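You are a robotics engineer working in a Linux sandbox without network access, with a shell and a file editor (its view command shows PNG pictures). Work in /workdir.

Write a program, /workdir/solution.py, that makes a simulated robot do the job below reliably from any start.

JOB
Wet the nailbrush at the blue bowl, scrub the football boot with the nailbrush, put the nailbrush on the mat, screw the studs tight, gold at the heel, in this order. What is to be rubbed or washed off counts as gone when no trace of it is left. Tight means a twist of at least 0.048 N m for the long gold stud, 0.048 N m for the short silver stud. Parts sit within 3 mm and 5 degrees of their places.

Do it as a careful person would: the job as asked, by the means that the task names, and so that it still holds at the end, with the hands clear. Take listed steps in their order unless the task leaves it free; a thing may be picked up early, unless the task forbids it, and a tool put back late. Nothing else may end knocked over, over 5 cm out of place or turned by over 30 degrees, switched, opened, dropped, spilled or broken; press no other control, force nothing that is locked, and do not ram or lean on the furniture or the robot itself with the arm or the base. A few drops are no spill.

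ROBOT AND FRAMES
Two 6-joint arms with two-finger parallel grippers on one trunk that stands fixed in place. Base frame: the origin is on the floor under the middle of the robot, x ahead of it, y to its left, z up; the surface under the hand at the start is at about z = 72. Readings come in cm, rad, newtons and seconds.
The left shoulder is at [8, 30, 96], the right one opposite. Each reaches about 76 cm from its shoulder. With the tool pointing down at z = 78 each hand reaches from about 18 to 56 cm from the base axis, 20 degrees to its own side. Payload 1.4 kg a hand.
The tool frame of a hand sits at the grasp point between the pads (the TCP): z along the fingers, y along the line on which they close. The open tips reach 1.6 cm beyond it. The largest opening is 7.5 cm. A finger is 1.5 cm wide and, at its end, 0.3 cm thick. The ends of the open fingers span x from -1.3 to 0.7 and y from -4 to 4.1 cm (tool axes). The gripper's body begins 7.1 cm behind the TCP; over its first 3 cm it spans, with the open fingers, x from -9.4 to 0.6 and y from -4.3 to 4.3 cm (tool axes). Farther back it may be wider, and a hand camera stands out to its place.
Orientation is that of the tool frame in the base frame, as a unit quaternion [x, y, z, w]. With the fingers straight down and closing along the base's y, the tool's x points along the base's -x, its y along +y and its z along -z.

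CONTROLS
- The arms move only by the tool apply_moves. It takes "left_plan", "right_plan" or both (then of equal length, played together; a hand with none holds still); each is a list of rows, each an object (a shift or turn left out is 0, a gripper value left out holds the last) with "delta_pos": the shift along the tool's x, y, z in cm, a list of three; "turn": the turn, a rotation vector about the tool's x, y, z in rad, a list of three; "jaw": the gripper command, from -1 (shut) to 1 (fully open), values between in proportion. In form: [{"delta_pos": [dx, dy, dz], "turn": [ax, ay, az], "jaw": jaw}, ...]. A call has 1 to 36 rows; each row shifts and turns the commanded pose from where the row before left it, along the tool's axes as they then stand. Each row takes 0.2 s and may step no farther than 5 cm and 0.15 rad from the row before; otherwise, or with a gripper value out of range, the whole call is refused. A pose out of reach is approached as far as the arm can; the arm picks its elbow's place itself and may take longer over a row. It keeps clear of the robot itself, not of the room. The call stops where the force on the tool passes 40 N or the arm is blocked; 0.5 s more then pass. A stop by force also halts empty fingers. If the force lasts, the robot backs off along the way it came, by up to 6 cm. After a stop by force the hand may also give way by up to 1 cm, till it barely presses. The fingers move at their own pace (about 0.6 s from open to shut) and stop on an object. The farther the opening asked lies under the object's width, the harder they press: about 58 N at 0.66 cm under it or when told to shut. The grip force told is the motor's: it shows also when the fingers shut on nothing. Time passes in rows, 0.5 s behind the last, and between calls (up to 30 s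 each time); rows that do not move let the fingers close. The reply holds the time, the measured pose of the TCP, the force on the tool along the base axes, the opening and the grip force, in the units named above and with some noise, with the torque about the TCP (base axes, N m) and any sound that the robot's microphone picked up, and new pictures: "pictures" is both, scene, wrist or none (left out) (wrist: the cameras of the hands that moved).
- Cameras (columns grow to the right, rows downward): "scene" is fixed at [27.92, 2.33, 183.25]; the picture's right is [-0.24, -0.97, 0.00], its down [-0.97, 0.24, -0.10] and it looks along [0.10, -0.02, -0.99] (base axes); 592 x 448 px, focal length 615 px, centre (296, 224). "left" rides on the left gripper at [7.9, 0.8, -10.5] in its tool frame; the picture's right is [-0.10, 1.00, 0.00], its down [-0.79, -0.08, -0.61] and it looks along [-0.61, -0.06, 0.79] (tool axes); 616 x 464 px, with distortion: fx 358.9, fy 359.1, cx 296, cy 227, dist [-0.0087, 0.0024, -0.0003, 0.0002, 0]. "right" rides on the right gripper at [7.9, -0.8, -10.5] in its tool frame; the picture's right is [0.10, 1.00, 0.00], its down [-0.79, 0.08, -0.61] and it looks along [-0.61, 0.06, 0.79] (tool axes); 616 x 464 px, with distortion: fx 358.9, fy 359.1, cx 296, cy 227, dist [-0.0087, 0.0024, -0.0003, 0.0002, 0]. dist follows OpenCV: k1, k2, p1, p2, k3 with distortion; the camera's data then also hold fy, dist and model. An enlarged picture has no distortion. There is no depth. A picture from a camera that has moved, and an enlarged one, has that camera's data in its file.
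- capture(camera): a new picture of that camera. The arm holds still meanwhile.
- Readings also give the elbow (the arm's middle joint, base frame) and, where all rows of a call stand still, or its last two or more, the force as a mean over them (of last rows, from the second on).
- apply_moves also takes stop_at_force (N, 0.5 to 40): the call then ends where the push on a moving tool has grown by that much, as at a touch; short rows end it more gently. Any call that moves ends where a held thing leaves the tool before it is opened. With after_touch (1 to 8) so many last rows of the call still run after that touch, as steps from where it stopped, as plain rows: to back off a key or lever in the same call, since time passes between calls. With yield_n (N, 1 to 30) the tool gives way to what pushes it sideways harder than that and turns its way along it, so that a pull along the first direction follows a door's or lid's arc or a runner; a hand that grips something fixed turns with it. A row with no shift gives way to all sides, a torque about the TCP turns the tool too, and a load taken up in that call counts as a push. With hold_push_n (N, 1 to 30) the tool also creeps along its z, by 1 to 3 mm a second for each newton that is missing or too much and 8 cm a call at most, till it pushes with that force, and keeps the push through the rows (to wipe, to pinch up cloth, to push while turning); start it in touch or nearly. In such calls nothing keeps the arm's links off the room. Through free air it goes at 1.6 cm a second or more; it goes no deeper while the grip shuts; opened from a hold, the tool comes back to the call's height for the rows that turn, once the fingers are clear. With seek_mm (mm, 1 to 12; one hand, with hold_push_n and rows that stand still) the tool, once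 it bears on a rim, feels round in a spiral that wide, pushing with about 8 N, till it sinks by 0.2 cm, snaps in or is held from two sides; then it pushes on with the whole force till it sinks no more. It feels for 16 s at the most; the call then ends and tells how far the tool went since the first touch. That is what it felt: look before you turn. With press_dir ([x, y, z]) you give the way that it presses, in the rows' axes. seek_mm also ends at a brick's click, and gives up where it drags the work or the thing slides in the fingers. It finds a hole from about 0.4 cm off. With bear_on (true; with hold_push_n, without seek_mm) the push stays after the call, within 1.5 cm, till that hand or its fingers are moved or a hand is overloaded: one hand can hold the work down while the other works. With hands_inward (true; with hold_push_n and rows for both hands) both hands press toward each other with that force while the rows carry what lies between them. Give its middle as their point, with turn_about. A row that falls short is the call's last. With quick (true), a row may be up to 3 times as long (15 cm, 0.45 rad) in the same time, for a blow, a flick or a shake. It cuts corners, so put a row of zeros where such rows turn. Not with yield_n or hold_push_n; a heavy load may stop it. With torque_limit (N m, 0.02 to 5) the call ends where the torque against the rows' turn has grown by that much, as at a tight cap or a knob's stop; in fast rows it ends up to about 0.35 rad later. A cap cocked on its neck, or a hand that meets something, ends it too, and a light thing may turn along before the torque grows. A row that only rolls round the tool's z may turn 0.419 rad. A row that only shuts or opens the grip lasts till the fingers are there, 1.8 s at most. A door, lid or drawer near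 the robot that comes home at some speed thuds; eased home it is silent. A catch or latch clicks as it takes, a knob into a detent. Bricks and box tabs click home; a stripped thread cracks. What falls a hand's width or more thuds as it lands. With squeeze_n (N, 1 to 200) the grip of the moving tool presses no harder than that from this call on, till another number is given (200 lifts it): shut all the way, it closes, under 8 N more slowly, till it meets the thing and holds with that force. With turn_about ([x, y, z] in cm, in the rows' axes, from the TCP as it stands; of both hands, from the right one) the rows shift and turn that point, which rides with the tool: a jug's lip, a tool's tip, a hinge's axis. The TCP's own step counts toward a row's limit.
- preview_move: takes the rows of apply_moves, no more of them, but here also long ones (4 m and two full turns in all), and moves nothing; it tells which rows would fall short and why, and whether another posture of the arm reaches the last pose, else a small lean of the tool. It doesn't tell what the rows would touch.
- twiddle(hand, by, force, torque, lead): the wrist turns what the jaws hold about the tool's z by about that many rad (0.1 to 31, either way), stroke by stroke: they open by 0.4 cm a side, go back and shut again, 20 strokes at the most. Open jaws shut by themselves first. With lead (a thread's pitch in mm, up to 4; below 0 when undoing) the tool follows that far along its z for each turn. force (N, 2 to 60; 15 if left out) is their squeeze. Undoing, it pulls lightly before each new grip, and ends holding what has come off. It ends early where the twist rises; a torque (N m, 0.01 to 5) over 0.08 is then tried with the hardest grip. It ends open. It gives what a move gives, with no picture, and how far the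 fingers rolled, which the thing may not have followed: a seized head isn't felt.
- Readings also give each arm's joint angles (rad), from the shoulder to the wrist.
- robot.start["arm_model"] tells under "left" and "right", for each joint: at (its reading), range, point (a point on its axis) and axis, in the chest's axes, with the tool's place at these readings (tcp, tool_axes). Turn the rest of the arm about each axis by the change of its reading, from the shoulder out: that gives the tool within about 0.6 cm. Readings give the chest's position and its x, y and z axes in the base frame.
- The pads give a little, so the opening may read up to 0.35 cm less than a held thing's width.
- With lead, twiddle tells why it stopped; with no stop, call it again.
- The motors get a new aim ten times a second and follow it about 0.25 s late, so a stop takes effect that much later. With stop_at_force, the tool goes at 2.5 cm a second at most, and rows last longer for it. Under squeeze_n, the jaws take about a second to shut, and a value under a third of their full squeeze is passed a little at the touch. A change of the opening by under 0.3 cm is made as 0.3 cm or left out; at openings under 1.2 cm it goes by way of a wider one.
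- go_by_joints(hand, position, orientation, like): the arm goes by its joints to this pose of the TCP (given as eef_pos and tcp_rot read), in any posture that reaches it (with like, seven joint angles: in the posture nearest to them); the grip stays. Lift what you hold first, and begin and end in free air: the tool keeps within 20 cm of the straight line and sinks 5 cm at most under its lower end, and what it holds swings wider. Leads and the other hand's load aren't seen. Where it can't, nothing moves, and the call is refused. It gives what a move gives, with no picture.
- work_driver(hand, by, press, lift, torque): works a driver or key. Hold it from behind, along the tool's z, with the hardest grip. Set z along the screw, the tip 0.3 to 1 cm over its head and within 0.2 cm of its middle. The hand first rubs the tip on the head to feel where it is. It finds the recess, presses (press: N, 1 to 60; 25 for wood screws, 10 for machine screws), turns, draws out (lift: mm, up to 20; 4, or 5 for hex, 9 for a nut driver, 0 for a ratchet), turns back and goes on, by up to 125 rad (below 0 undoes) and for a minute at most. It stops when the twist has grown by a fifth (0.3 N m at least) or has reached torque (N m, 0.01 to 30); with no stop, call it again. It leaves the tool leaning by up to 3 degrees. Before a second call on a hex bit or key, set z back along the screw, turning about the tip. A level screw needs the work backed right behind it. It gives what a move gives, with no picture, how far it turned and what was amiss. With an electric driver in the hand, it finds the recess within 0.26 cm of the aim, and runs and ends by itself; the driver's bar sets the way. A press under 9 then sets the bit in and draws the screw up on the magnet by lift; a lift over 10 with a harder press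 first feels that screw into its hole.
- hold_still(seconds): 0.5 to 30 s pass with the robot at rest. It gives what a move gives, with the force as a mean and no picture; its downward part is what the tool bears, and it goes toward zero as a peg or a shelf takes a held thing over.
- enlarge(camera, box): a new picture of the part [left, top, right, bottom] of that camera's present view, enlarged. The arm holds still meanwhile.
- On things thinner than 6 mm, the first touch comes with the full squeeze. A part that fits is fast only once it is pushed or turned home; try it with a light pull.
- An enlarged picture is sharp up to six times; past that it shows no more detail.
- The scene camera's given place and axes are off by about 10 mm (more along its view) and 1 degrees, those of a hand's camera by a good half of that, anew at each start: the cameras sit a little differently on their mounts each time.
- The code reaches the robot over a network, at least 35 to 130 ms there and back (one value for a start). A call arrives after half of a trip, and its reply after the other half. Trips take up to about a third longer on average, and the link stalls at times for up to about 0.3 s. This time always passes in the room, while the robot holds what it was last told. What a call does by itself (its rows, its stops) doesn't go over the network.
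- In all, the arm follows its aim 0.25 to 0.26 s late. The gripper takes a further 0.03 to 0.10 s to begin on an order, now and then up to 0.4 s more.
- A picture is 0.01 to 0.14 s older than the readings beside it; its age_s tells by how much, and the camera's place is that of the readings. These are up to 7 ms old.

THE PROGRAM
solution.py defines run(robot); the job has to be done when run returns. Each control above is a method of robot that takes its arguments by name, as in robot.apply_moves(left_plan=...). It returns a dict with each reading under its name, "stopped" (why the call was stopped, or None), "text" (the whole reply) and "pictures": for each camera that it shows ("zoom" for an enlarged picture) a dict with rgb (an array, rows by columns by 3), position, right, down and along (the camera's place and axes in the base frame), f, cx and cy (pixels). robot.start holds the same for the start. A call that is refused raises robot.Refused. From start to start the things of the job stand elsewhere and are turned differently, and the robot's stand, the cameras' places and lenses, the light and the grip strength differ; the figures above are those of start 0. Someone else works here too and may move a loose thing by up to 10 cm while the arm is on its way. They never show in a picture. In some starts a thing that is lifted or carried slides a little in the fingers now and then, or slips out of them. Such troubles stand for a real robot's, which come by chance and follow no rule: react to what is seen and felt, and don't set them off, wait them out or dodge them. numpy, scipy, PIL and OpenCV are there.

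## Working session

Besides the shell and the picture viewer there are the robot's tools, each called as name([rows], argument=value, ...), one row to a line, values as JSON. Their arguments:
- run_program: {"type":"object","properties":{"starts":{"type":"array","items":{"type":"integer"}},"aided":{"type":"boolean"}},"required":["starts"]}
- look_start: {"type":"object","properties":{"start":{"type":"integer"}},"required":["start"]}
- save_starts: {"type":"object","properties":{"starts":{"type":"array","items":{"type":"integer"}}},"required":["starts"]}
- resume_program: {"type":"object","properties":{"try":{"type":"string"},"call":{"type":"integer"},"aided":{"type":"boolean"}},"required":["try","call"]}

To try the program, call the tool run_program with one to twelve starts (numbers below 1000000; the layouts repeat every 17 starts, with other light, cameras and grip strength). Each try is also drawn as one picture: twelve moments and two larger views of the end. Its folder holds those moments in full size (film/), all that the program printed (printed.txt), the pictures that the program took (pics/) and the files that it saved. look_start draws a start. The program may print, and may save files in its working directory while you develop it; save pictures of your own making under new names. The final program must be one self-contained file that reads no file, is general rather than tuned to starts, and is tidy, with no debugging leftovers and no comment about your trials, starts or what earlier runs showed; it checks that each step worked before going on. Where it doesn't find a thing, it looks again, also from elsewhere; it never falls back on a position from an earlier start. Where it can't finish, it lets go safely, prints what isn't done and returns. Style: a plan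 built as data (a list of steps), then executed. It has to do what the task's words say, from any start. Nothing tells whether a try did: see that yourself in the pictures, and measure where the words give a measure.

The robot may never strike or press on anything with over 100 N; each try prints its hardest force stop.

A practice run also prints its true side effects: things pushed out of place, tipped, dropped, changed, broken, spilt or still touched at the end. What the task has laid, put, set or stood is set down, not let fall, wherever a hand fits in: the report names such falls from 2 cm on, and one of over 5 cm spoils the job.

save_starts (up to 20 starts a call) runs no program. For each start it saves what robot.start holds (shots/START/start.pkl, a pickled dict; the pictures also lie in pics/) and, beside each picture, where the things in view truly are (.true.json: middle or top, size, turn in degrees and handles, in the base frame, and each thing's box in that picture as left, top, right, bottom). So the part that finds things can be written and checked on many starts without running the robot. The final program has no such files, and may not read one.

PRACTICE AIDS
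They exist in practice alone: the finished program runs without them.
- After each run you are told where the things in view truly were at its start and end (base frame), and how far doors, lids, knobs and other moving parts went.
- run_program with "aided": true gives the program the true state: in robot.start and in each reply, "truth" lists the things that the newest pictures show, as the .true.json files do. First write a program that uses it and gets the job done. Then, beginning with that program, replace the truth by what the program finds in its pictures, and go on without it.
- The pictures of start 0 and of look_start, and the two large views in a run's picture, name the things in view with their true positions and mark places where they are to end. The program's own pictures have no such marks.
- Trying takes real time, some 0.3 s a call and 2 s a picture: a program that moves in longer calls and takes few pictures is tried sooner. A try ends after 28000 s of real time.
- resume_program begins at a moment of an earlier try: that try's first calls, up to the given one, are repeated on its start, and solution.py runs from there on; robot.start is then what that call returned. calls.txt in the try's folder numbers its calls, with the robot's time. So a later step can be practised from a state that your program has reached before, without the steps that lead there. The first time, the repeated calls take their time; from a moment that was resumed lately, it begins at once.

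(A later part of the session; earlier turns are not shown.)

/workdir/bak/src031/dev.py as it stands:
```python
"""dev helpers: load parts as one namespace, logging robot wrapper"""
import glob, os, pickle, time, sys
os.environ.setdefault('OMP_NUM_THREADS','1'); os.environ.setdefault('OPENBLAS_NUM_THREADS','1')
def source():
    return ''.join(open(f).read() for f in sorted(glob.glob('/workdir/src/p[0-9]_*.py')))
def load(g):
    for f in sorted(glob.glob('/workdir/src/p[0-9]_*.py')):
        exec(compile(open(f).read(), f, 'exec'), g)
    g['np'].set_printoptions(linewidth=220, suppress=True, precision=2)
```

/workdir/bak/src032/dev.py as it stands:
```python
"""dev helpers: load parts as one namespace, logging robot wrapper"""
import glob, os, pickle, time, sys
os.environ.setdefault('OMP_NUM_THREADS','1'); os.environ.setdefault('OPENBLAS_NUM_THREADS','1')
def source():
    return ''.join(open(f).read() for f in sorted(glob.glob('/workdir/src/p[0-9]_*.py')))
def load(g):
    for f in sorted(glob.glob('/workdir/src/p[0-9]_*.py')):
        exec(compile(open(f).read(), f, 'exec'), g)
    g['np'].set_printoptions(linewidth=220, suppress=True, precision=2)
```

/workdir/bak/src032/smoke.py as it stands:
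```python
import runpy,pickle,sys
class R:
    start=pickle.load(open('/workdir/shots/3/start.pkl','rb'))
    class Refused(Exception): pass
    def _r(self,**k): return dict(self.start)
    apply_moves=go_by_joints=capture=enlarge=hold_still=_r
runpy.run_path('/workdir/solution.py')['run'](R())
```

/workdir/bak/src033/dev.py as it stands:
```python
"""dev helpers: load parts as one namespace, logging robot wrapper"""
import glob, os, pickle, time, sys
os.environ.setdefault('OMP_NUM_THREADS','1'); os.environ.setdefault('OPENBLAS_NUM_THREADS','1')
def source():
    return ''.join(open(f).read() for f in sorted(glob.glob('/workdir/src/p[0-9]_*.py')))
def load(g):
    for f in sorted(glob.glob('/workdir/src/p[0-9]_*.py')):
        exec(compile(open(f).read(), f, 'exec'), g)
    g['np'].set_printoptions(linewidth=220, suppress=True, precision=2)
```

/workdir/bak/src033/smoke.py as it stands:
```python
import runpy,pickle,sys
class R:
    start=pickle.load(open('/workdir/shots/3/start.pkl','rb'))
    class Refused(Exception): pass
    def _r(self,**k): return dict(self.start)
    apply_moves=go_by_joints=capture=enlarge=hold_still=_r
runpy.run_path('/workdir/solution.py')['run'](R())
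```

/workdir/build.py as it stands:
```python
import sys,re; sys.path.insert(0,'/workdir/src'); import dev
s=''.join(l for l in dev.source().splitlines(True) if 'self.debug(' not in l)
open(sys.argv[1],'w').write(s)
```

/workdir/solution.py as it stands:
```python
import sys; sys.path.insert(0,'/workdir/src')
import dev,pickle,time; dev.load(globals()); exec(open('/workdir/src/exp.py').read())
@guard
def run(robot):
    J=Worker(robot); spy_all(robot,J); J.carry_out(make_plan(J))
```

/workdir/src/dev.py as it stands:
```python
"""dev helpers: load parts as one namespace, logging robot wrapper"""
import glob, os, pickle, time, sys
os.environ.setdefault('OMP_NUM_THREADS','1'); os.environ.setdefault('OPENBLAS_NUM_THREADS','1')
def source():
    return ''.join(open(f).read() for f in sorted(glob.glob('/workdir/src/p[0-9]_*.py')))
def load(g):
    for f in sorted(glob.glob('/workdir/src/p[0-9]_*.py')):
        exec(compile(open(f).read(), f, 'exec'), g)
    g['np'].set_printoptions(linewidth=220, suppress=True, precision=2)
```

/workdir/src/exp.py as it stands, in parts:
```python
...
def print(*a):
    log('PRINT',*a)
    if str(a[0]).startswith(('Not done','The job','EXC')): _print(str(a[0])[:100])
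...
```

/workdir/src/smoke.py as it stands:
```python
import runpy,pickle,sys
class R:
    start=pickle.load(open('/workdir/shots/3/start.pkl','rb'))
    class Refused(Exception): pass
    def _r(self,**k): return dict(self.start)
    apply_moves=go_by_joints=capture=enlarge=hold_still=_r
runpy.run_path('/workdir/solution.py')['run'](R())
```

```bash
cd /workdir; cp bak/solution_033.py solution.py; ls runs/036_start154; for s in 154 159 160 162; do echo == $s; ls runs/036_start$s/*.txt; done; grep -h " shut " runs/036_start154/*.txt | head -20
```

```text
calls.txt
film
film.png
fit001.jpg
fit002.jpg
fit003.jpg
fit004.jpg
fit005.jpg
fit006.jpg
fit007.jpg
fit008.jpg
fit009.jpg
fit010.jpg
fit011.jpg
fit012.jpg
fit013.jpg
fit014.jpg
fit015.jpg
fit016.jpg
fit017.jpg
fit018.jpg
fit019.jpg
fit020.jpg
fit021.jpg
fit022.jpg
fit023.jpg
fit024.jpg
fit025.jpg
fit026.jpg
fit027.jpg
fit028.jpg
fit029.jpg
fit030.jpg
fit031.jpg
fit032.jpg
fit033.jpg
fit034.jpg
fit035.jpg
fit036.jpg
fit037.jpg
fit038.jpg
fit039.jpg
fit040.jpg
fit041.jpg
fit042.jpg
fit043.jpg
fit044.jpg
fit045.jpg
fit046.jpg
fit047.jpg
fit048.jpg
fit049.jpg
fit050.jpg
fit051.jpg
fit052.jpg
fit053.jpg
fit054.jpg
fit055.jpg
fit056.jpg
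fit057.jpg
fit058.jpg
fit059.jpg
fit060.jpg
fit061.jpg
fit062.jpg
fit063.jpg
fit064.jpg
fit065.jpg
fit066.jpg
fit067.jpg
fit068.jpg
fit069.jpg
fit070.jpg
fit071.jpg
fit072.jpg
fit073.jpg
fit074.jpg
fit075.jpg
fit076.jpg
fit077.jpg
fit078.jpg
fit079.jpg
fit080.jpg
fit081.jpg
fit082.jpg
fit083.jpg
fit084.jpg
fit085.jpg
fit086.jpg
fit087.jpg
fit088.jpg
fit089.jpg
fit090.jpg
fit091.jpg
fit092.jpg
fit093.jpg
fit094.jpg
fit095.jpg
fit096.jpg
fit097.jpg
fit098.jpg
fit099.jpg
fit100.jpg
fit101.jpg
fit102.jpg
fit103.jpg
fit104.jpg
fit105.jpg
fit106.jpg
fit107.jpg
fit108.jpg
fit109.jpg
fit110.jpg
fit111.jpg
fit112.jpg
fit113.jpg
fit114.jpg
fit115.jpg
fit116.jpg
fit117.jpg
fit118.jpg
fit119.jpg
fit120.jpg
fit121.jpg
fit122.jpg
fit123.jpg
fit124.jpg
fit125.jpg
fit126.jpg
fit127.jpg
fit128.jpg
fit129.jpg
fit130.jpg
fit131.jpg
fit132.jpg
fit133.jpg
fit134.jpg
fit135.jpg
fit136.jpg
fit137.jpg
fit138.jpg
fit139.jpg
fit140.jpg
fit141.jpg
fit142.jpg
fit143.jpg
fit144.jpg
fit145.jpg
fit146.jpg
fit147.jpg
fit148.jpg
fit149.jpg
fit150.jpg
fit151.jpg
fit152.jpg
fit153.jpg
fit154.jpg
fit155.jpg
fit156.jpg
fit157.jpg
fit158.jpg
fit159.jpg
fit160.jpg
fit161.jpg
fit162.jpg
fit163.jpg
fit164.jpg
fit165.jpg
fit166.jpg
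fit167.jpg
fit168.jpg
fit169.jpg
fit170.jpg
fit171.jpg
fit172.jpg
fit173.jpg
fit174.jpg
fit175.jpg
fit176.jpg
fit177.jpg
fit178.jpg
fit179.jpg
fit180.jpg
fit181.jpg
fit182.jpg
fit183.jpg
fit184.jpg
fit185.jpg
fit186.jpg
fit187.jpg
fit188.jpg
fit189.jpg
fit190.jpg
fit191.jpg
fit192.jpg
fit193.jpg
fit194.jpg
log.txt
pics
printed.txt
solution.py
state01.pkl
state02.pkl
state03.pkl
state04.pkl
state05.pkl
state06.pkl
state07.pkl
state08.pkl
state09.pkl
state10.pkl
state11.pkl
state12.pkl
state13.pkl
state14.pkl
state15.pkl
state16.pkl
== 154
runs/036_start154/calls.txt
runs/036_start154/log.txt
runs/036_start154/printed.txt
== 159
runs/036_start159/calls.txt
runs/036_start159/log.txt
runs/036_start159/printed.txt
== 160
runs/036_start160/calls.txt
runs/036_start160/log.txt
runs/036_start160/printed.txt
== 162
runs/036_start162/calls.txt
runs/036_start162/log.txt
runs/036_start162/printed.txt
    shut [-0.13 -0.07 -0.12] t376 at [53.44  5.59 87.35] yaw 31.5 open 1.60 grip 21.9 F [-3.94  2.7  -0.07] M [-0.05, -0.03, 0.02]  
    shut [ 0.03  0.11 -0.31] t391 at [53.6   5.77 87.13] yaw 33.2 open 1.69 grip 21.4 F [0.2  0.86 1.4 ] M [-0.1, 0.13, 0.01]  
    shut [-0.11  0.08 -0.03] t407 at [53.46  5.75 87.38] yaw 32.2 open 1.60 grip 21.9 F [-6.14  5.93  0.17] M [-0.08, -0.01, -0.04]  
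    shut [-0.02  0.08 -0.2 ] t421 at [53.55  5.75 87.2 ] yaw 32.7 open 1.62 grip 21.6 F [-2.22  2.28  1.12] M [-0.24, 0.06, -0.02]  
    shut [-0.19 -0.   -0.32] t437 at [53.35  5.72 87.  ] yaw -20.4 open 1.60 grip 20.9 F [ 3.37 -2.55  0.09] M [0.05, 0.1, 0.03]  
    shut [0.03 0.06 0.07] t449 at [53.59  5.79 87.38] yaw 32.8 open 1.60 grip 21.2 F [ 1.65 -1.57  0.72] M [-0.11, -0.01, 0.0]  
    shut [-0.01  0.03 -0.06] t464 at [53.55  5.76 87.23] yaw 32.7 open 1.61 grip 21.5 F [ 5.71 -4.98  0.63] M [-0.09, 0.09, 0.0]  
    shut [0.03 0.06 0.03] t477 at [53.58  5.79 87.29] yaw 32.9 open 1.61 grip 21.3 F [-3.79  4.42  0.02] M [-0.09, 0.0, 0.01]  
    shut [-0.18  0.04 -0.2 ] t492 at [53.37  5.79 87.  ] yaw -20.2 open 1.61 grip 22.4 F [ 3.13 -2.53 -0.02] M [0.08, 0.07, 0.04]  
    shut [0.11 0.06 0.03] t505 at [53.67  5.81 87.23] yaw 33.1 open 1.62 grip 21.8 F [0.33 0.09 2.68] M [-0.09, 0.17, -0.01]  
    shut [ 0.01  0.   -0.09] t520 at [53.56  5.76 87.08] yaw 33.0 open 1.62 grip 21.8 F [-3.65  4.37 -0.12] M [-0.2, -0.01, -0.06]  
    shut [ 0.07  0.05 -0.07] t536 at [53.62  5.8  87.07] yaw 32.4 open 1.62 grip 21.5 F [-3.28  4.15  0.4 ] M [-0.18, 0.02, -0.01]  
    shut [-0.16  0.01 -0.1 ] t553 at [53.42  5.74 87.01] yaw -21.8 open 1.73 grip 21.1 F [ 2.73 -2.21  0.21] M [0.12, 0.05, 0.04]  
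    shut [ 0.19  0.2  -0.07] t565 at [53.8   5.94 87.07] yaw 34.5 open 1.60 grip 21.3 F [ 5.57 -3.91  0.5 ] M [0.03, 0.08, -0.03]  
    shut [ 0.15  0.12 -0.02] t581 at [53.75  5.85 87.09] yaw 32.1 open 1.60 grip 21.8 F [-3.22  4.57  0.24] M [-0.07, 0.03, -0.03]  
    shut [0.15 0.13 0.16] t596 at [53.75  5.87 87.23] yaw 32.5 open 1.62 grip 21.3 F [ 4.49 -3.97  0.04] M [0.19, 0.06, -0.04]  
    shut [-0.1  -0.04 -0.  ] t611 at [53.49  5.71 87.03] yaw -23.8 open 1.60 grip 21.5 F [ 0.39 -0.86  1.18] M [0.0, 0.06, 0.07]  
    shut [0.04 0.03 0.03] t623 at [53.62  5.79 87.07] yaw 33.3 open 1.60 grip 21.7 F [-3.12  3.45  0.4 ] M [-0.12, -0.01, -0.01]  
    shut [0.06 0.06 0.03] t639 at [53.64  5.82 87.07] yaw 32.4 open 1.73 grip 21.8 F [-1.92  2.32  0.54] M [-0.07, -0.02, 0.01]  
    shut [-0.03  0.01 -0.03] t656 at [53.55  5.71 87.01] yaw 4.5 open 1.60 grip 21.5 F [ 2.97 -3.85  1.42] M [0.1, 0.08, 0.12]  
```

```bash
cd /workdir; cat > /tmp/shut.py <<'EOF'
import re,sys,glob,numpy as np
for pat in sys.argv[1:]:
  for f in sorted(glob.glob('runs/%s/log.txt'%pat)):
    v=[np.array(m.group(1).split(),float) for m in re.finditer(r' shut \[([^\]]*)\]',open(f).read())]
    if not v: continue
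    n=np.linalg.norm(v,axis=1)
    print(f,len(n),'median %.2f p90 %.2f max %.2f  >0.5: %d'%(np.median(n),np.percentile(n,90),n.max(),(n>0.5).sum()))
EOF
python3 /tmp/shut.py '036_*' '032_*' '034_*' '035_*'; for s in 154 159 160 162; do cat runs/036_start$s/printed.txt; done
```

```text
runs/036_start154/log.txt 129 median 0.14 p90 0.28 max 0.39  >0.5: 0
runs/036_start159/log.txt 133 median 0.18 p90 0.32 max 0.47  >0.5: 0
runs/036_start160/log.txt 120 median 0.15 p90 0.28 max 0.40  >0.5: 0
runs/036_start162/log.txt 152 median 0.18 p90 0.31 max 0.52  >0.5: 1
runs/032_start136/log.txt 96 median 0.20 p90 0.42 max 0.74  >0.5: 2
runs/032_start138/log.txt 148 median 0.20 p90 0.38 max 0.79  >0.5: 10
runs/032_start139/log.txt 113 median 0.14 p90 0.28 max 0.37  >0.5: 0
runs/032_start141/log.txt 124 median 0.17 p90 0.45 max 0.82  >0.5: 12
runs/032_start142/log.txt 120 median 0.20 p90 0.39 max 1.14  >0.5: 5
runs/032_start143/log.txt 130 median 0.23 p90 0.47 max 0.69  >0.5: 10
runs/032_start146/log.txt 169 median 0.13 p90 0.20 max 0.30  >0.5: 0
runs/032_start147/log.txt 126 median 0.16 p90 0.26 max 0.42  >0.5: 0
runs/032_start149/log.txt 146 median 0.14 p90 0.26 max 0.42  >0.5: 0
runs/032_start150/log.txt 132 median 0.13 p90 0.28 max 0.61  >0.5: 2
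runs/032_start151/log.txt 115 median 0.15 p90 0.27 max 0.36  >0.5: 0
runs/032_start152/log.txt 118 median 0.15 p90 0.28 max 0.41  >0.5: 0
The job is done.
The job is done.
The job is done.
The job is done.
```

```bash
cd /workdir; python3 build.py solution.py && python3 lint.py solution.py; cp solution.py bak/solution_037.py; rm -rf bak/src037; cp -r src bak/src037; grep -n "debug\|open(\|pickle\|truth" solution.py; cd /tmp/start3 && timeout 100 python3 /workdir/src/smoke.py | tail -3
```

```text
undefined set()
unused globals {'ROUNDING'}
unused methods set()
stored never read set()
unknown attrs set()
long lines 0 128
clear the hands: the left arm did not get there
clear the hands: the left arm did not get there
Not done: find the boot, the bowl, the brush and the mat; calibrate the left hand; calibrate the right hand; wet the brush at the bowl; scrub the boot; put the brush on the mat; calibrate the left hand for the studs; screw a silver stud tight in the far toe socket; screw a silver stud tight in the near toe socket; screw a silver stud tight in the far middle socket; screw a silver stud tight in the near middle socket; screw a gold stud tight in the far heel socket; screw a gold stud tight in the near heel socket; free the hands; leave the brush on the mat
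```

run_program(starts=[165,166,167,168,169,170,171,172,173,174,175,176])

```text
start 165: the program ran to its end; ended at 2496 s after 1248 calls; force stops 0; side effects: none; picture: runs/037_start165/film.png
truly, at the start (base frame, cm): nailbrush middle [40.7, -17.7, 74.1], turned -82.0 degrees; blue bowl middle [55.0, -13.6, 74.5], turned -66.0 degrees; football boot middle [55.0, 19.0, 82.0], turned -90.0 degrees; mat top [41.5, -15.0, 72.3], turned -90.0 degrees; long gold stud middle [45.0, 34.3, 74.1], turned -12.0 degrees; long gold stud middle [45.7, 17.1, 74.1], turned 75.0 degrees; short silver stud middle [44.5, 40.1, 73.9], turned -133.0 degrees; short silver stud middle [37.4, 24.9, 73.9], turned -94.0 degrees; short silver stud middle [33.7, 15.8, 73.0], turned -149.0 degrees; short silver stud middle [37.3, 5.5, 73.9], turned 50.0 degrees; small green work board middle [50.0, 19.0, 72.9], turned -90.0 degrees; iron shoe last middle [55.0, 19.0, 79.0], turned -90.0 degrees
truly, at the end (base frame, cm): nailbrush middle [41.5, -15.5, 74.1], turned 102.0 degrees; blue bowl middle [55.0, -13.6, 74.5], turned -67.0 degrees; football boot middle [55.2, 19.0, 82.0], turned -90.0 degrees; mat top [41.5, -15.0, 72.3], turned -90.0 degrees; long gold stud middle [57.2, 28.8, 87.1], turned 74.0 degrees; long gold stud middle [53.1, 28.7, 87.1], turned -151.0 degrees; short silver stud middle [52.3, 10.5, 86.9], turned 8.0 degrees; short silver stud middle [58.6, 16.3, 86.9], turned 16.0 degrees; short silver stud middle [52.3, 16.2, 86.9], turned 45.0 degrees; short silver stud middle [57.8, 10.6, 86.9], turned -169.0 degrees
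The job is done.

start 166: the program ran to its end; ended at 2626 s after 1361 calls; force stops 0; side effects: none; picture: runs/037_start166/film.png
truly, at the start (base frame, cm): nailbrush middle [49.6, -16.2, 74.1], turned 115.0 degrees; blue bowl middle [68.0, -17.5, 74.5], turned 27.0 degrees; football boot middle [60.0, 19.0, 82.0], turned -90.0 degrees; mat top [46.5, -15.0, 72.3], turned -90.0 degrees; long gold stud middle [39.4, 30.0, 72.8], turned -42.0 degrees; long gold stud middle [44.1, 19.9, 74.1], turned 154.0 degrees; short silver stud middle [54.6, 37.9, 73.9], turned -127.0 degrees; short silver stud middle [40.7, 24.3, 73.0], turned 68.0 degrees; short silver stud middle [51.6, 14.4, 73.9], turned 113.0 degrees; short silver stud middle [43.1, 5.0, 73.9], turned 136.0 degrees; small green work board middle [55.0, 19.0, 72.9], turned -90.0 degrees; iron shoe last middle [60.0, 19.0, 79.0], turned -90.0 degrees
truly, at the end (base frame, cm): nailbrush middle [46.5, -15.1, 74.1], turned -79.0 degrees; blue bowl middle [68.0, -17.5, 74.5], turned 27.0 degrees; football boot middle [60.1, 19.1, 82.0], turned -90.0 degrees; long gold stud middle [58.0, 28.8, 87.1], turned -61.0 degrees; long gold stud middle [62.1, 28.8, 87.1], turned -30.0 degrees; short silver stud middle [62.7, 10.6, 86.9], turned 4.0 degrees; short silver stud middle [57.2, 16.3, 86.9], turned -179.0 degrees; short silver stud middle [57.2, 10.6, 86.9], turned -111.0 degrees; short silver stud middle [63.5, 16.3, 86.9], turned -47.0 degrees
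The job is done.

start 167: the program ran to its end; ended at 2676 s after 1460 calls; force stops 1, the hardest at 40 N; side effects: none; picture: runs/037_start167/film.png
truly, at the start (base frame, cm): nailbrush middle [40.6, -24.5, 74.1], turned 84.0 degrees; blue bowl middle [62.1, -21.0, 74.5], turned -162.0 degrees; football boot middle [55.0, 14.0, 82.0], turned -90.0 degrees; mat top [41.5, -20.0, 72.3], turned -90.0 degrees; long gold stud middle [40.8, 29.4, 74.0], turned -104.0 degrees; long gold stud middle [33.5, 11.3, 72.8], turned 46.0 degrees; short silver stud middle [39.0, 32.7, 73.9], turned -49.0 degrees; short silver stud middle [35.8, 21.2, 73.0], turned -46.0 degrees; short silver stud middle [37.8, 9.3, 73.9], turned -30.0 degrees; short silver stud middle [39.1, 1.5, 73.9], turned -9.0 degrees; iron shoe last middle [55.0, 14.0, 79.0], turned -90.0 degrees; small green work board middle [50.0, 14.0, 72.9], turned -90.0 degrees
truly, at the end (base frame, cm): nailbrush middle [41.1, -21.6, 74.1], turned -61.0 degrees; blue bowl middle [62.0, -21.0, 74.5], turned -162.0 degrees; football boot middle [55.1, 14.0, 82.0], turned -90.0 degrees; mat top [41.5, -20.0, 72.3], turned -90.0 degrees; long gold stud middle [57.1, 23.7, 87.1], turned -36.0 degrees; long gold stud middle [53.0, 23.7, 87.1], turned 113.0 degrees; short silver stud middle [58.5, 11.2, 86.9], turned 131.0 degrees; short silver stud middle [52.2, 11.2, 86.9], turned 69.0 degrees; short silver stud middle [57.7, 5.5, 86.9], turned 124.0 degrees; short silver stud middle [52.2, 5.5, 86.9], turned -177.0 degrees
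screw a gold stud tight in the near heel socket: the stud does not get tight
The job is done.

start 168: the program ran to its end; ended at 2729 s after 1342 calls; force stops 1, the hardest at 40 N; side effects: none; picture: runs/037_start168/film.png
truly, at the start (base frame, cm): nailbrush middle [29.7, -15.2, 74.1], turned -66.0 degrees; blue bowl middle [54.0, -19.3, 74.5], turned 116.0 degrees; football boot middle [45.0, 19.0, 82.0], turned -90.0 degrees; mat top [31.5, -15.0, 72.3], turned -90.0 degrees; long gold stud middle [37.1, 33.0, 74.1], turned -173.0 degrees; long gold stud middle [28.9, 21.8, 73.8], turned -104.0 degrees; short silver stud middle [41.4, 36.9, 73.9], turned 136.0 degrees; short silver stud middle [36.1, 24.2, 73.9], turned -71.0 degrees; short silver stud middle [37.1, 14.2, 73.9], turned 88.0 degrees; short silver stud middle [31.6, 3.7, 73.9], turned -28.0 degrees; iron shoe last middle [45.0, 19.0, 79.0], turned -90.0 degrees; small green work board middle [40.0, 19.0, 72.9], turned -90.0 degrees; leaflet middle [75.9, 8.5, 85.3], turned -90.0 degrees; leaflet middle [75.9, 53.5, 85.3], turned -90.0 degrees
truly, at the end (base frame, cm): nailbrush middle [31.2, -13.9, 74.1], turned -111.0 degrees; blue bowl middle [54.0, -19.3, 74.5], turned 116.0 degrees; football boot middle [45.7, 19.1, 82.0], turned -90.0 degrees; mat top [31.5, -15.0, 72.3], turned -90.0 degrees; long gold stud middle [47.7, 28.8, 87.1], turned 29.0 degrees; long gold stud middle [43.6, 28.8, 87.1], turned 150.0 degrees; short silver stud middle [42.8, 16.3, 86.9], turned -80.0 degrees; short silver stud middle [49.1, 16.3, 86.9], turned 74.0 degrees; short silver stud middle [42.8, 10.6, 86.9], turned -177.0 degrees; short silver stud middle [48.3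, 10.6, 86.9], turned -173.0 degrees
screw a silver stud tight in the near toe socket: the stud is not where it was
screw a silver stud tight in the near middle socket: the hand has drifted off the stud
The job is done.

start 169: the program ran to its end; ended at 2573 s after 1272 calls; force stops 0; side effects: none; picture: runs/037_start169/film.png
truly, at the start (base frame, cm): nailbrush middle [32.6, -16.1, 74.1], turned -132.0 degrees; blue bowl middle [56.5, -16.1, 74.5], turned -14.0 degrees; football boot middle [50.0, 19.0, 82.0], turned -90.0 degrees; mat top [36.5, -15.0, 72.3], turned -90.0 degrees; long gold stud middle [37.5, 26.5, 74.5], turned -90.0 degrees; long gold stud middle [41.2, 18.3, 73.8], turned -117.0 degrees; short silver stud middle [30.5, 29.2, 73.0], turned -74.0 degrees; short silver stud middle [32.1, 21.7, 73.9], turned 23.0 degrees; short silver stud middle [34.6, 15.2, 73.9], turned 133.0 degrees; short silver stud middle [40.1, 7.1, 73.9], turned -108.0 degrees; iron shoe last middle [50.0, 19.0, 79.0], turned -90.0 degrees; small green work board middle [45.0, 19.0, 72.9], turned -90.0 degrees
truly, at the end (base frame, cm): nailbrush middle [36.2, -14.5, 74.1], turned -109.0 degrees; blue bowl middle [56.5, -16.1, 74.5], turned -14.0 degrees; football boot middle [50.2, 19.0, 82.0], turned -90.0 degrees; mat top [36.5, -15.0, 72.3], turned -90.0 degrees; long gold stud middle [52.3, 28.7, 87.1], turned 89.0 degrees; long gold stud middle [48.2, 28.7, 87.1], turned 117.0 degrees; short silver stud middle [47.3, 16.2, 86.9], turned 13.0 degrees; short silver stud middle [53.6, 16.2, 86.9], turned -104.0 degrees; short silver stud middle [52.8, 10.5, 86.9], turned -126.0 degrees; short silver stud middle [47.3,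 10.5, 86.9], turned 4.0 degrees
The job is done.

start 170: the program ran to its end; ended at 2868 s after 1504 calls; force stops 0; side effects: none; picture: runs/037_start170/film.png
truly, at the start (base frame, cm): nailbrush middle [37.1, -24.2, 74.1], turned 94.0 degrees; blue bowl middle [54.9, -23.9, 74.5], turned -18.0 degrees; football boot middle [50.0, 9.0, 82.0], turned -90.0 degrees; mat top [36.5, -25.0, 72.3], turned -90.0 degrees; long gold stud middle [40.4, 15.7, 74.1], turned -122.0 degrees; long gold stud middle [28.1, 5.3, 72.8], turned 9.0 degrees; short silver stud middle [35.8, 26.9, 73.9], turned 66.0 degrees; short silver stud middle [37.5, 11.5, 74.3], turned -39.0 degrees; short silver stud middle [41.5, 4.5, 73.9], turned 89.0 degrees; short silver stud middle [42.5, -9.2, 73.9], turned 153.0 degrees; iron shoe last middle [50.0, 9.0, 79.0], turned -90.0 degrees; small green work board middle [45.0, 9.0, 72.9], turned -90.0 degrees; leaflet middle [80.9, 43.5, 85.3], turned -90.0 degrees
truly, at the end (base frame, cm): nailbrush middle [36.3, -23.9, 74.1], turned -79.0 degrees; blue bowl middle [54.9, -23.9, 74.5], turned -18.0 degrees; football boot middle [50.0, 9.1, 82.0], turned -90.0 degrees; mat top [36.5, -25.0, 72.3], turned -90.0 degrees; long gold stud middle [52.0, 18.8, 87.1], turned 19.0 degrees; long gold stud middle [47.9, 18.9, 87.1], turned 48.0 degrees; short silver stud middle [47.0, 0.7, 86.9], turned -123.0 degrees; short silver stud middle [47.0, 6.4, 86.9], turned 121.0 degrees; short silver stud middle [53.3, 6.3, 86.9], turned -116.0 degrees; short silver stud middle [52.5, 0.6, 86.9], turned -60.0 degrees
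screw a silver stud tight in the far middle socket: the stud does not get tight
The job is done.

start 171: the program ran to its end; ended at 2552 s after 1260 calls; force stops 0; side effects: none; picture: runs/037_start171/film.png
truly, at the start (base frame, cm): nailbrush middle [31.9, -20.1, 74.1], turned 90.0 degrees; blue bowl middle [54.4, -24.8, 74.5], turned -122.0 degrees; football boot middle [50.0, 14.0, 82.0], turned -90.0 degrees; mat top [36.5, -20.0, 72.3], turned -90.0 degrees; long gold stud middle [32.5, 24.6, 74.1], turned -175.0 degrees; long gold stud middle [32.5, 12.6, 74.1], turned -98.0 degrees; short silver stud middle [42.7, 31.4, 73.9], turned 116.0 degrees; short silver stud middle [40.4, 21.9, 73.9], turned 146.0 degrees; short silver stud middle [32.6, 3.8, 73.9], turned 123.0 degrees; iron shoe last middle [50.0, 14.0, 79.0], turned -90.0 degrees; small green work board middle [45.0, 14.0, 72.9], turned -90.0 degrees; leaflet middle [80.9, 48.5, 85.3], turned -90.0 degrees
truly, at the end (base frame, cm): nailbrush middle [36.1, -21.4, 74.1], turned -61.0 degrees; blue bowl middle [54.4, -24.8, 74.5], turned -122.0 degrees; football boot middle [50.1, 14.0, 82.0], turned -90.0 degrees; mat top [36.5, -20.0, 72.3], turned -90.0 degrees; long gold stud middle [48.1, 23.7, 87.1], turned 22.0 degrees; long gold stud middle [52.2, 23.7, 87.1], turned 130.0 degrees; short silver stud middle [47.2, 5.5, 86.9], turned -119.0 degrees; short silver stud middle [47.2, 11.2, 86.9], turned -80.0 degrees; short silver stud middle [52.7, 5.5, 86.9], turned -57.0 degrees; short silver stud middle [53.5, 11.2, 86.9], turned -111.0 degrees
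The job is done.

start 172: the program ran to its end; ended at 2681 s after 1381 calls; force stops 0; side effects: none; picture: runs/037_start172/film.png
truly, at the start (base frame, cm): nailbrush middle [42.3, -8.2, 74.1], turned 34.0 degrees; blue bowl middle [71.9, -10.8, 74.5], turned 80.0 degrees; football boot middle [60.0, 24.0, 82.0], turned -90.0 degrees; mat top [46.5, -10.0, 72.3], turned -90.0 degrees; long gold stud middle [42.9, 33.0, 74.1], turned 57.0 degrees; long gold stud middle [51.4, 22.9, 74.1], turned -152.0 degrees; short silver stud middle [49.2, 42.2, 73.9], turned 137.0 degrees; short silver stud middle [44.8, 25.6, 73.9], turned -148.0 degrees; short silver stud middle [40.8, 18.9, 73.0], turned 118.0 degrees; short silver stud middle [49.6, 7.4, 73.9], turned 40.0 degrees; small green work board middle [55.0, 24.0, 72.9], turned -90.0 degrees; iron shoe last middle [60.0, 24.0, 79.0], turned -90.0 degrees
truly, at the end (base frame, cm): nailbrush middle [46.5, -9.9, 74.1], turned 80.0 degrees; blue bowl middle [71.9, -10.8, 74.5], turned 80.0 degrees; football boot middle [60.1, 24.1, 82.0], turned -90.0 degrees; mat top [46.5, -10.0, 72.3], turned -90.0 degrees; long gold stud middle [62.1, 33.8, 87.1], turned -144.0 degrees; long gold stud middle [58.0, 33.8, 87.1], turned 127.0 degrees; short silver stud middle [62.7, 15.6, 86.9], turned 139.0 degrees; short silver stud middle [57.2, 21.3, 86.9], turned 6.0 degrees; short silver stud middle [63.5, 21.4, 86.9], turned 143.0 degrees; short silver stud middle [57.2, 15.6, 86.9], turned -164.0 degrees
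screw a gold stud tight in the near heel socket: the stud is not where it was
The job is done.

start 173: the program ran to its end; ended at 2478 s after 1233 calls; force stops 0; side effects: none; picture: runs/037_start173/film.png
truly, at the start (base frame, cm): nailbrush middle [38.0, -23.5, 74.1], turned 91.0 degrees; blue bowl middle [58.7, -20.3, 74.5], turned -5.0 degrees; football boot middle [50.0, 14.0, 82.0], turned -90.0 degrees; mat top [36.5, -20.0, 72.3], turned -90.0 degrees; long gold stud middle [33.5, 24.5, 73.8], turned -76.0 degrees; long gold stud middle [40.5, 8.6, 74.1], turned -23.0 degrees; short silver stud middle [35.3, 30.7, 73.9], turned -113.0 degrees; short silver stud middle [39.5, 19.3, 73.9], turned 62.0 degrees; short silver stud middle [35.4, 2.2, 73.8], turned 48.0 degrees; short silver stud middle [48.4, -1.2, 73.9], turned -46.0 degrees; iron shoe last middle [50.0, 14.0, 79.0], turned -90.0 degrees; small green work board middle [45.0, 14.0, 72.9], turned -90.0 degrees
truly, at the end (base frame, cm): nailbrush middle [36.3, -20.3, 74.1], turned -70.0 degrees; blue bowl middle [58.7, -20.3, 74.5], turned -5.0 degrees; football boot middle [50.3, 14.1, 82.0], turned -90.0 degrees; mat top [36.5, -20.0, 72.3], turned -90.0 degrees; long gold stud middle [48.2, 23.8, 87.1], turned 173.0 degrees; long gold stud middle [52.3, 23.8, 87.1], turned 115.0 degrees; short silver stud middle [52.8, 5.6, 86.9], turned 65.0 degrees; short silver stud middle [47.3, 11.3, 86.9], turned -141.0 degrees; short silver stud middle [53.6, 11.3, 86.9], turned -21.0 degrees; short silver stud middle [47.3, 5.6, 86.9], turned 27.0 degrees
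The job is done.

start 174: the program ran to its end; ended at 2796 s after 1497 calls; force stops 0; side effects: none; picture: runs/037_start174/film.png
truly, at the start (base frame, cm): nailbrush middle [42.9, -14.5, 74.1], turned -25.0 degrees; blue bowl middle [70.3, -14.5, 74.5], turned -104.0 degrees; football boot middle [60.0, 19.0, 82.0], turned -90.0 degrees; mat top [46.5, -15.0, 72.3], turned -90.0 degrees; long gold stud middle [52.2, 33.4, 74.1], turned -178.0 degrees; long gold stud middle [44.9, 15.6, 74.1], turned 124.0 degrees; short silver stud middle [37.1, 38.7, 72.8], turned 124.0 degrees; short silver stud middle [45.2, 22.2, 73.9], turned 110.0 degrees; short silver stud middle [47.5, 11.5, 74.3], turned -22.0 degrees; short silver stud middle [44.2, 5.9, 73.9], turned 123.0 degrees; small green work board middle [55.0, 19.0, 72.9], turned -90.0 degrees; iron shoe last middle [60.0, 19.0, 79.0], turned -90.0 degrees
truly, at the end (base frame, cm): nailbrush middle [46.3, -14.9, 74.1], turned 100.0 degrees; blue bowl middle [70.4, -14.5, 74.5], turned -104.0 degrees; football boot middle [60.0, 19.1, 82.0], turned -90.0 degrees; mat top [46.5, -15.0, 72.3], turned -90.0 degrees; long gold stud middle [62.0, 28.8, 87.1], turned -30.0 degrees; long gold stud middle [57.9, 28.8, 87.1], turned -90.0 degrees; short silver stud middle [57.1, 16.3, 86.9], turned -139.0 degrees; short silver stud middle [62.6, 10.6, 86.9], turned -115.0 degrees; short silver stud middle [63.4, 16.3, 86.9], turned 133.0 degrees; short silver stud middle [57.1, 10.6, 86.9], turned -111.0 degrees
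scrub the boot: stopped in row 8 (left hand): the held thing left the tool; the commanded pose is now the measured one
screw a gold stud tight in the near heel socket: the hand has drifted off the stud
The job is done.

start 175: the program ran to its end; ended at 305 s after 147 calls; force stops 0; side effects: none; picture: runs/037_start175/film.png
truly, at the start (base frame, cm): nailbrush middle [35.1, -18.9, 74.1], turned 28.0 degrees; blue bowl middle [51.5, -18.5, 74.5], turned 93.0 degrees; football boot middle [50.0, 14.0, 82.0], turned -90.0 degrees; mat top [36.5, -20.0, 72.3], turned -90.0 degrees; long gold stud middle [32.2, 24.1, 74.1], turned -54.0 degrees; long gold stud middle [39.8, 8.4, 74.1], turned 130.0 degrees; short silver stud middle [36.3, 29.4, 73.9], turned 139.0 degrees; short silver stud middle [40.3, 20.3, 73.7], turned 79.0 degrees; short silver stud middle [32.7, 6.8, 73.9], turned -57.0 degrees; short silver stud middle [41.9, 1.4, 73.9], turned -159.0 degrees; iron shoe last middle [50.0, 14.0, 79.0], turned -90.0 degrees; small green work board middle [45.0, 14.0, 72.9], turned -90.0 degrees; leaflet middle [80.9, 48.5, 85.3], turned -90.0 degrees
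truly, at the end (base frame, cm): nailbrush middle [49.0, 14.1, 88.2], turned 0.0 degrees; blue bowl middle [51.5, -18.5, 74.5], turned 93.0 degrees; football boot middle [50.0, 14.0, 82.0], turned -90.0 degrees; mat top [36.5, -20.0, 72.3], turned -90.0 degrees; long gold stud middle [32.2, 24.1, 74.1], turned -54.0 degrees; long gold stud middle [39.8, 8.4, 74.1], turned 130.0 degrees; short silver stud middle [36.1, 29.4, 73.8], turned 140.0 degrees; short silver stud middle [40.3, 20.3, 73.7], turned 79.0 degrees; short silver stud middle [32.7, 6.8, 73.9], turned -57.0 degrees; short silver stud middle [41.9, 1.4, 73.9], turned -159.0 degrees
put the brush on the mat: there is no place to pass the brush on
put the brush on the mat: there is no place to pass the brush on
put the brush on the mat: there is no place to pass the brush on
put the brush on the mat: there is no place to pass the brush on
put the brush on the mat: there is no place to pass the brush on
put the brush on the mat: there is no place to pass the brush on
put the brush on the mat: there is no place to pass the brush on
put the brush on the mat: there is no place to pass the brush on
put the brush on the mat: there is no place to pass the brush on
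put the brush on the mat: there is no place to pass the brush on
put the brush down: there is no place to pass the brush on
put the brush down: there is no place to pass the brush on
Not done: put the brush on the mat; calibrate the left hand for the studs; screw a silver stud tight in the far toe socket; screw a silver stud tight in the near toe socket; screw a silver stud tight in the far middle socket; screw a silver stud tight in the near middle socket; screw a gold stud tight in the far heel socket; screw a gold stud tight in the near heel socket; free the hands; leave the brush on the mat

start 176: the program ran to its end; ended at 2529 s after 1241 calls; force stops 0; side effects: none; picture: runs/037_start176/film.png
truly, at the start (base frame, cm): nailbrush middle [46.8, -19.3, 74.1], turned 119.0 degrees; blue bowl middle [62.5, -22.9, 74.5], turned -143.0 degrees; football boot middle [55.0, 14.0, 82.0], turned -90.0 degrees; mat top [41.5, -20.0, 72.3], turned -90.0 degrees; long gold stud middle [35.0, 19.6, 72.8], turned 99.0 degrees; long gold stud middle [39.0, 11.7, 74.1], turned 87.0 degrees; short silver stud middle [38.3, 27.0, 73.9], turned 23.0 degrees; short silver stud middle [42.5, 16.5, 74.3], turned -39.0 degrees; short silver stud middle [34.8, 6.8, 72.9], turned -121.0 degrees; short silver stud middle [41.4, -2.5, 73.9], turned -140.0 degrees; iron shoe last middle [55.0, 14.0, 79.0], turned -90.0 degrees; small green work board middle [50.0, 14.0, 72.9], turned -90.0 degrees
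truly, at the end (base frame, cm): nailbrush middle [41.5, -19.6, 74.1], turned -80.0 degrees; blue bowl middle [62.5, -22.9, 74.5], turned -143.0 degrees; football boot middle [55.3, 14.1, 82.0], turned -90.0 degrees; mat top [41.5, -20.0, 72.3], turned -90.0 degrees; long gold stud middle [53.2, 23.8, 87.1], turned -7.0 degrees; long gold stud middle [57.3, 23.8, 87.1], turned -96.0 degrees; short silver stud middle [52.4, 5.6, 86.9], turned 122.0 degrees; short silver stud middle [58.7, 11.3, 86.9], turned 131.0 degrees; short silver stud middle [52.4, 11.3, 86.9], turned -51.0 degrees; short silver stud middle [57.9, 5.6, 86.9], turned -116.0 degrees
The job is done.
```

```bash
cd /workdir; tail -45 runs/037_start175/calls.txt | cut -c1-200; ls runs/037_start175/pics | grep png | tail -30
```

```text
103 192.0 s apply_moves
104 192.1 s enlarge
105 192.1 s capture
106 195.4 s apply_moves
107 195.4 s capture
108 196.3 s go_by_joints
109 204.1 s apply_moves
110 211.8 s apply_moves
111 219.7 s apply_moves
112 227.5 s apply_moves
113 235.2 s apply_moves
114 237.2 s apply_moves
115 237.2 s capture
116 240.8 s apply_moves
117 240.9 s enlarge
118 244.4 s apply_moves
119 244.5 s enlarge
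120 244.6 s capture
121 247.6 s apply_moves
122 247.7 s capture
123 248.5 s go_by_joints
124 256.3 s apply_moves
125 264.1 s apply_moves
126 271.8 s apply_moves
127 279.6 s apply_moves
128 287.4 s apply_moves
129 289.3 s apply_moves
130 289.3 s capture
131 289.5 s capture
132 291.9 s capture
133 292.1 s capture
134 292.3 s capture
135 292.5 s capture
136 292.7 s capture
137 292.9 s capture
138 293.1 s capture
139 293.3 s capture
140 293.5 s capture
141 293.7 s capture
142 293.9 s capture
143 296.7 s apply_moves
144 298.2 s apply_moves
145 299.6 s apply_moves
146 300.3 s go_by_joints
147 304.7 s apply_moves
097_left.png
100_left.png
103_left.png
104_left.png
106_left.png
119_left.png
121_zoom.png
123_zoom.png
125_zoom.png
128_zoom.png
129_left.png
131_left.png
142_left.png
144_zoom.png
146_zoom.png
147_left.png
150_left.png
160_left.png
161_left.png
162_left.png
163_left.png
164_left.png
165_left.png
166_left.png
167_left.png
168_left.png
169_left.png
170_left.png
171_left.png
172_left.png
```

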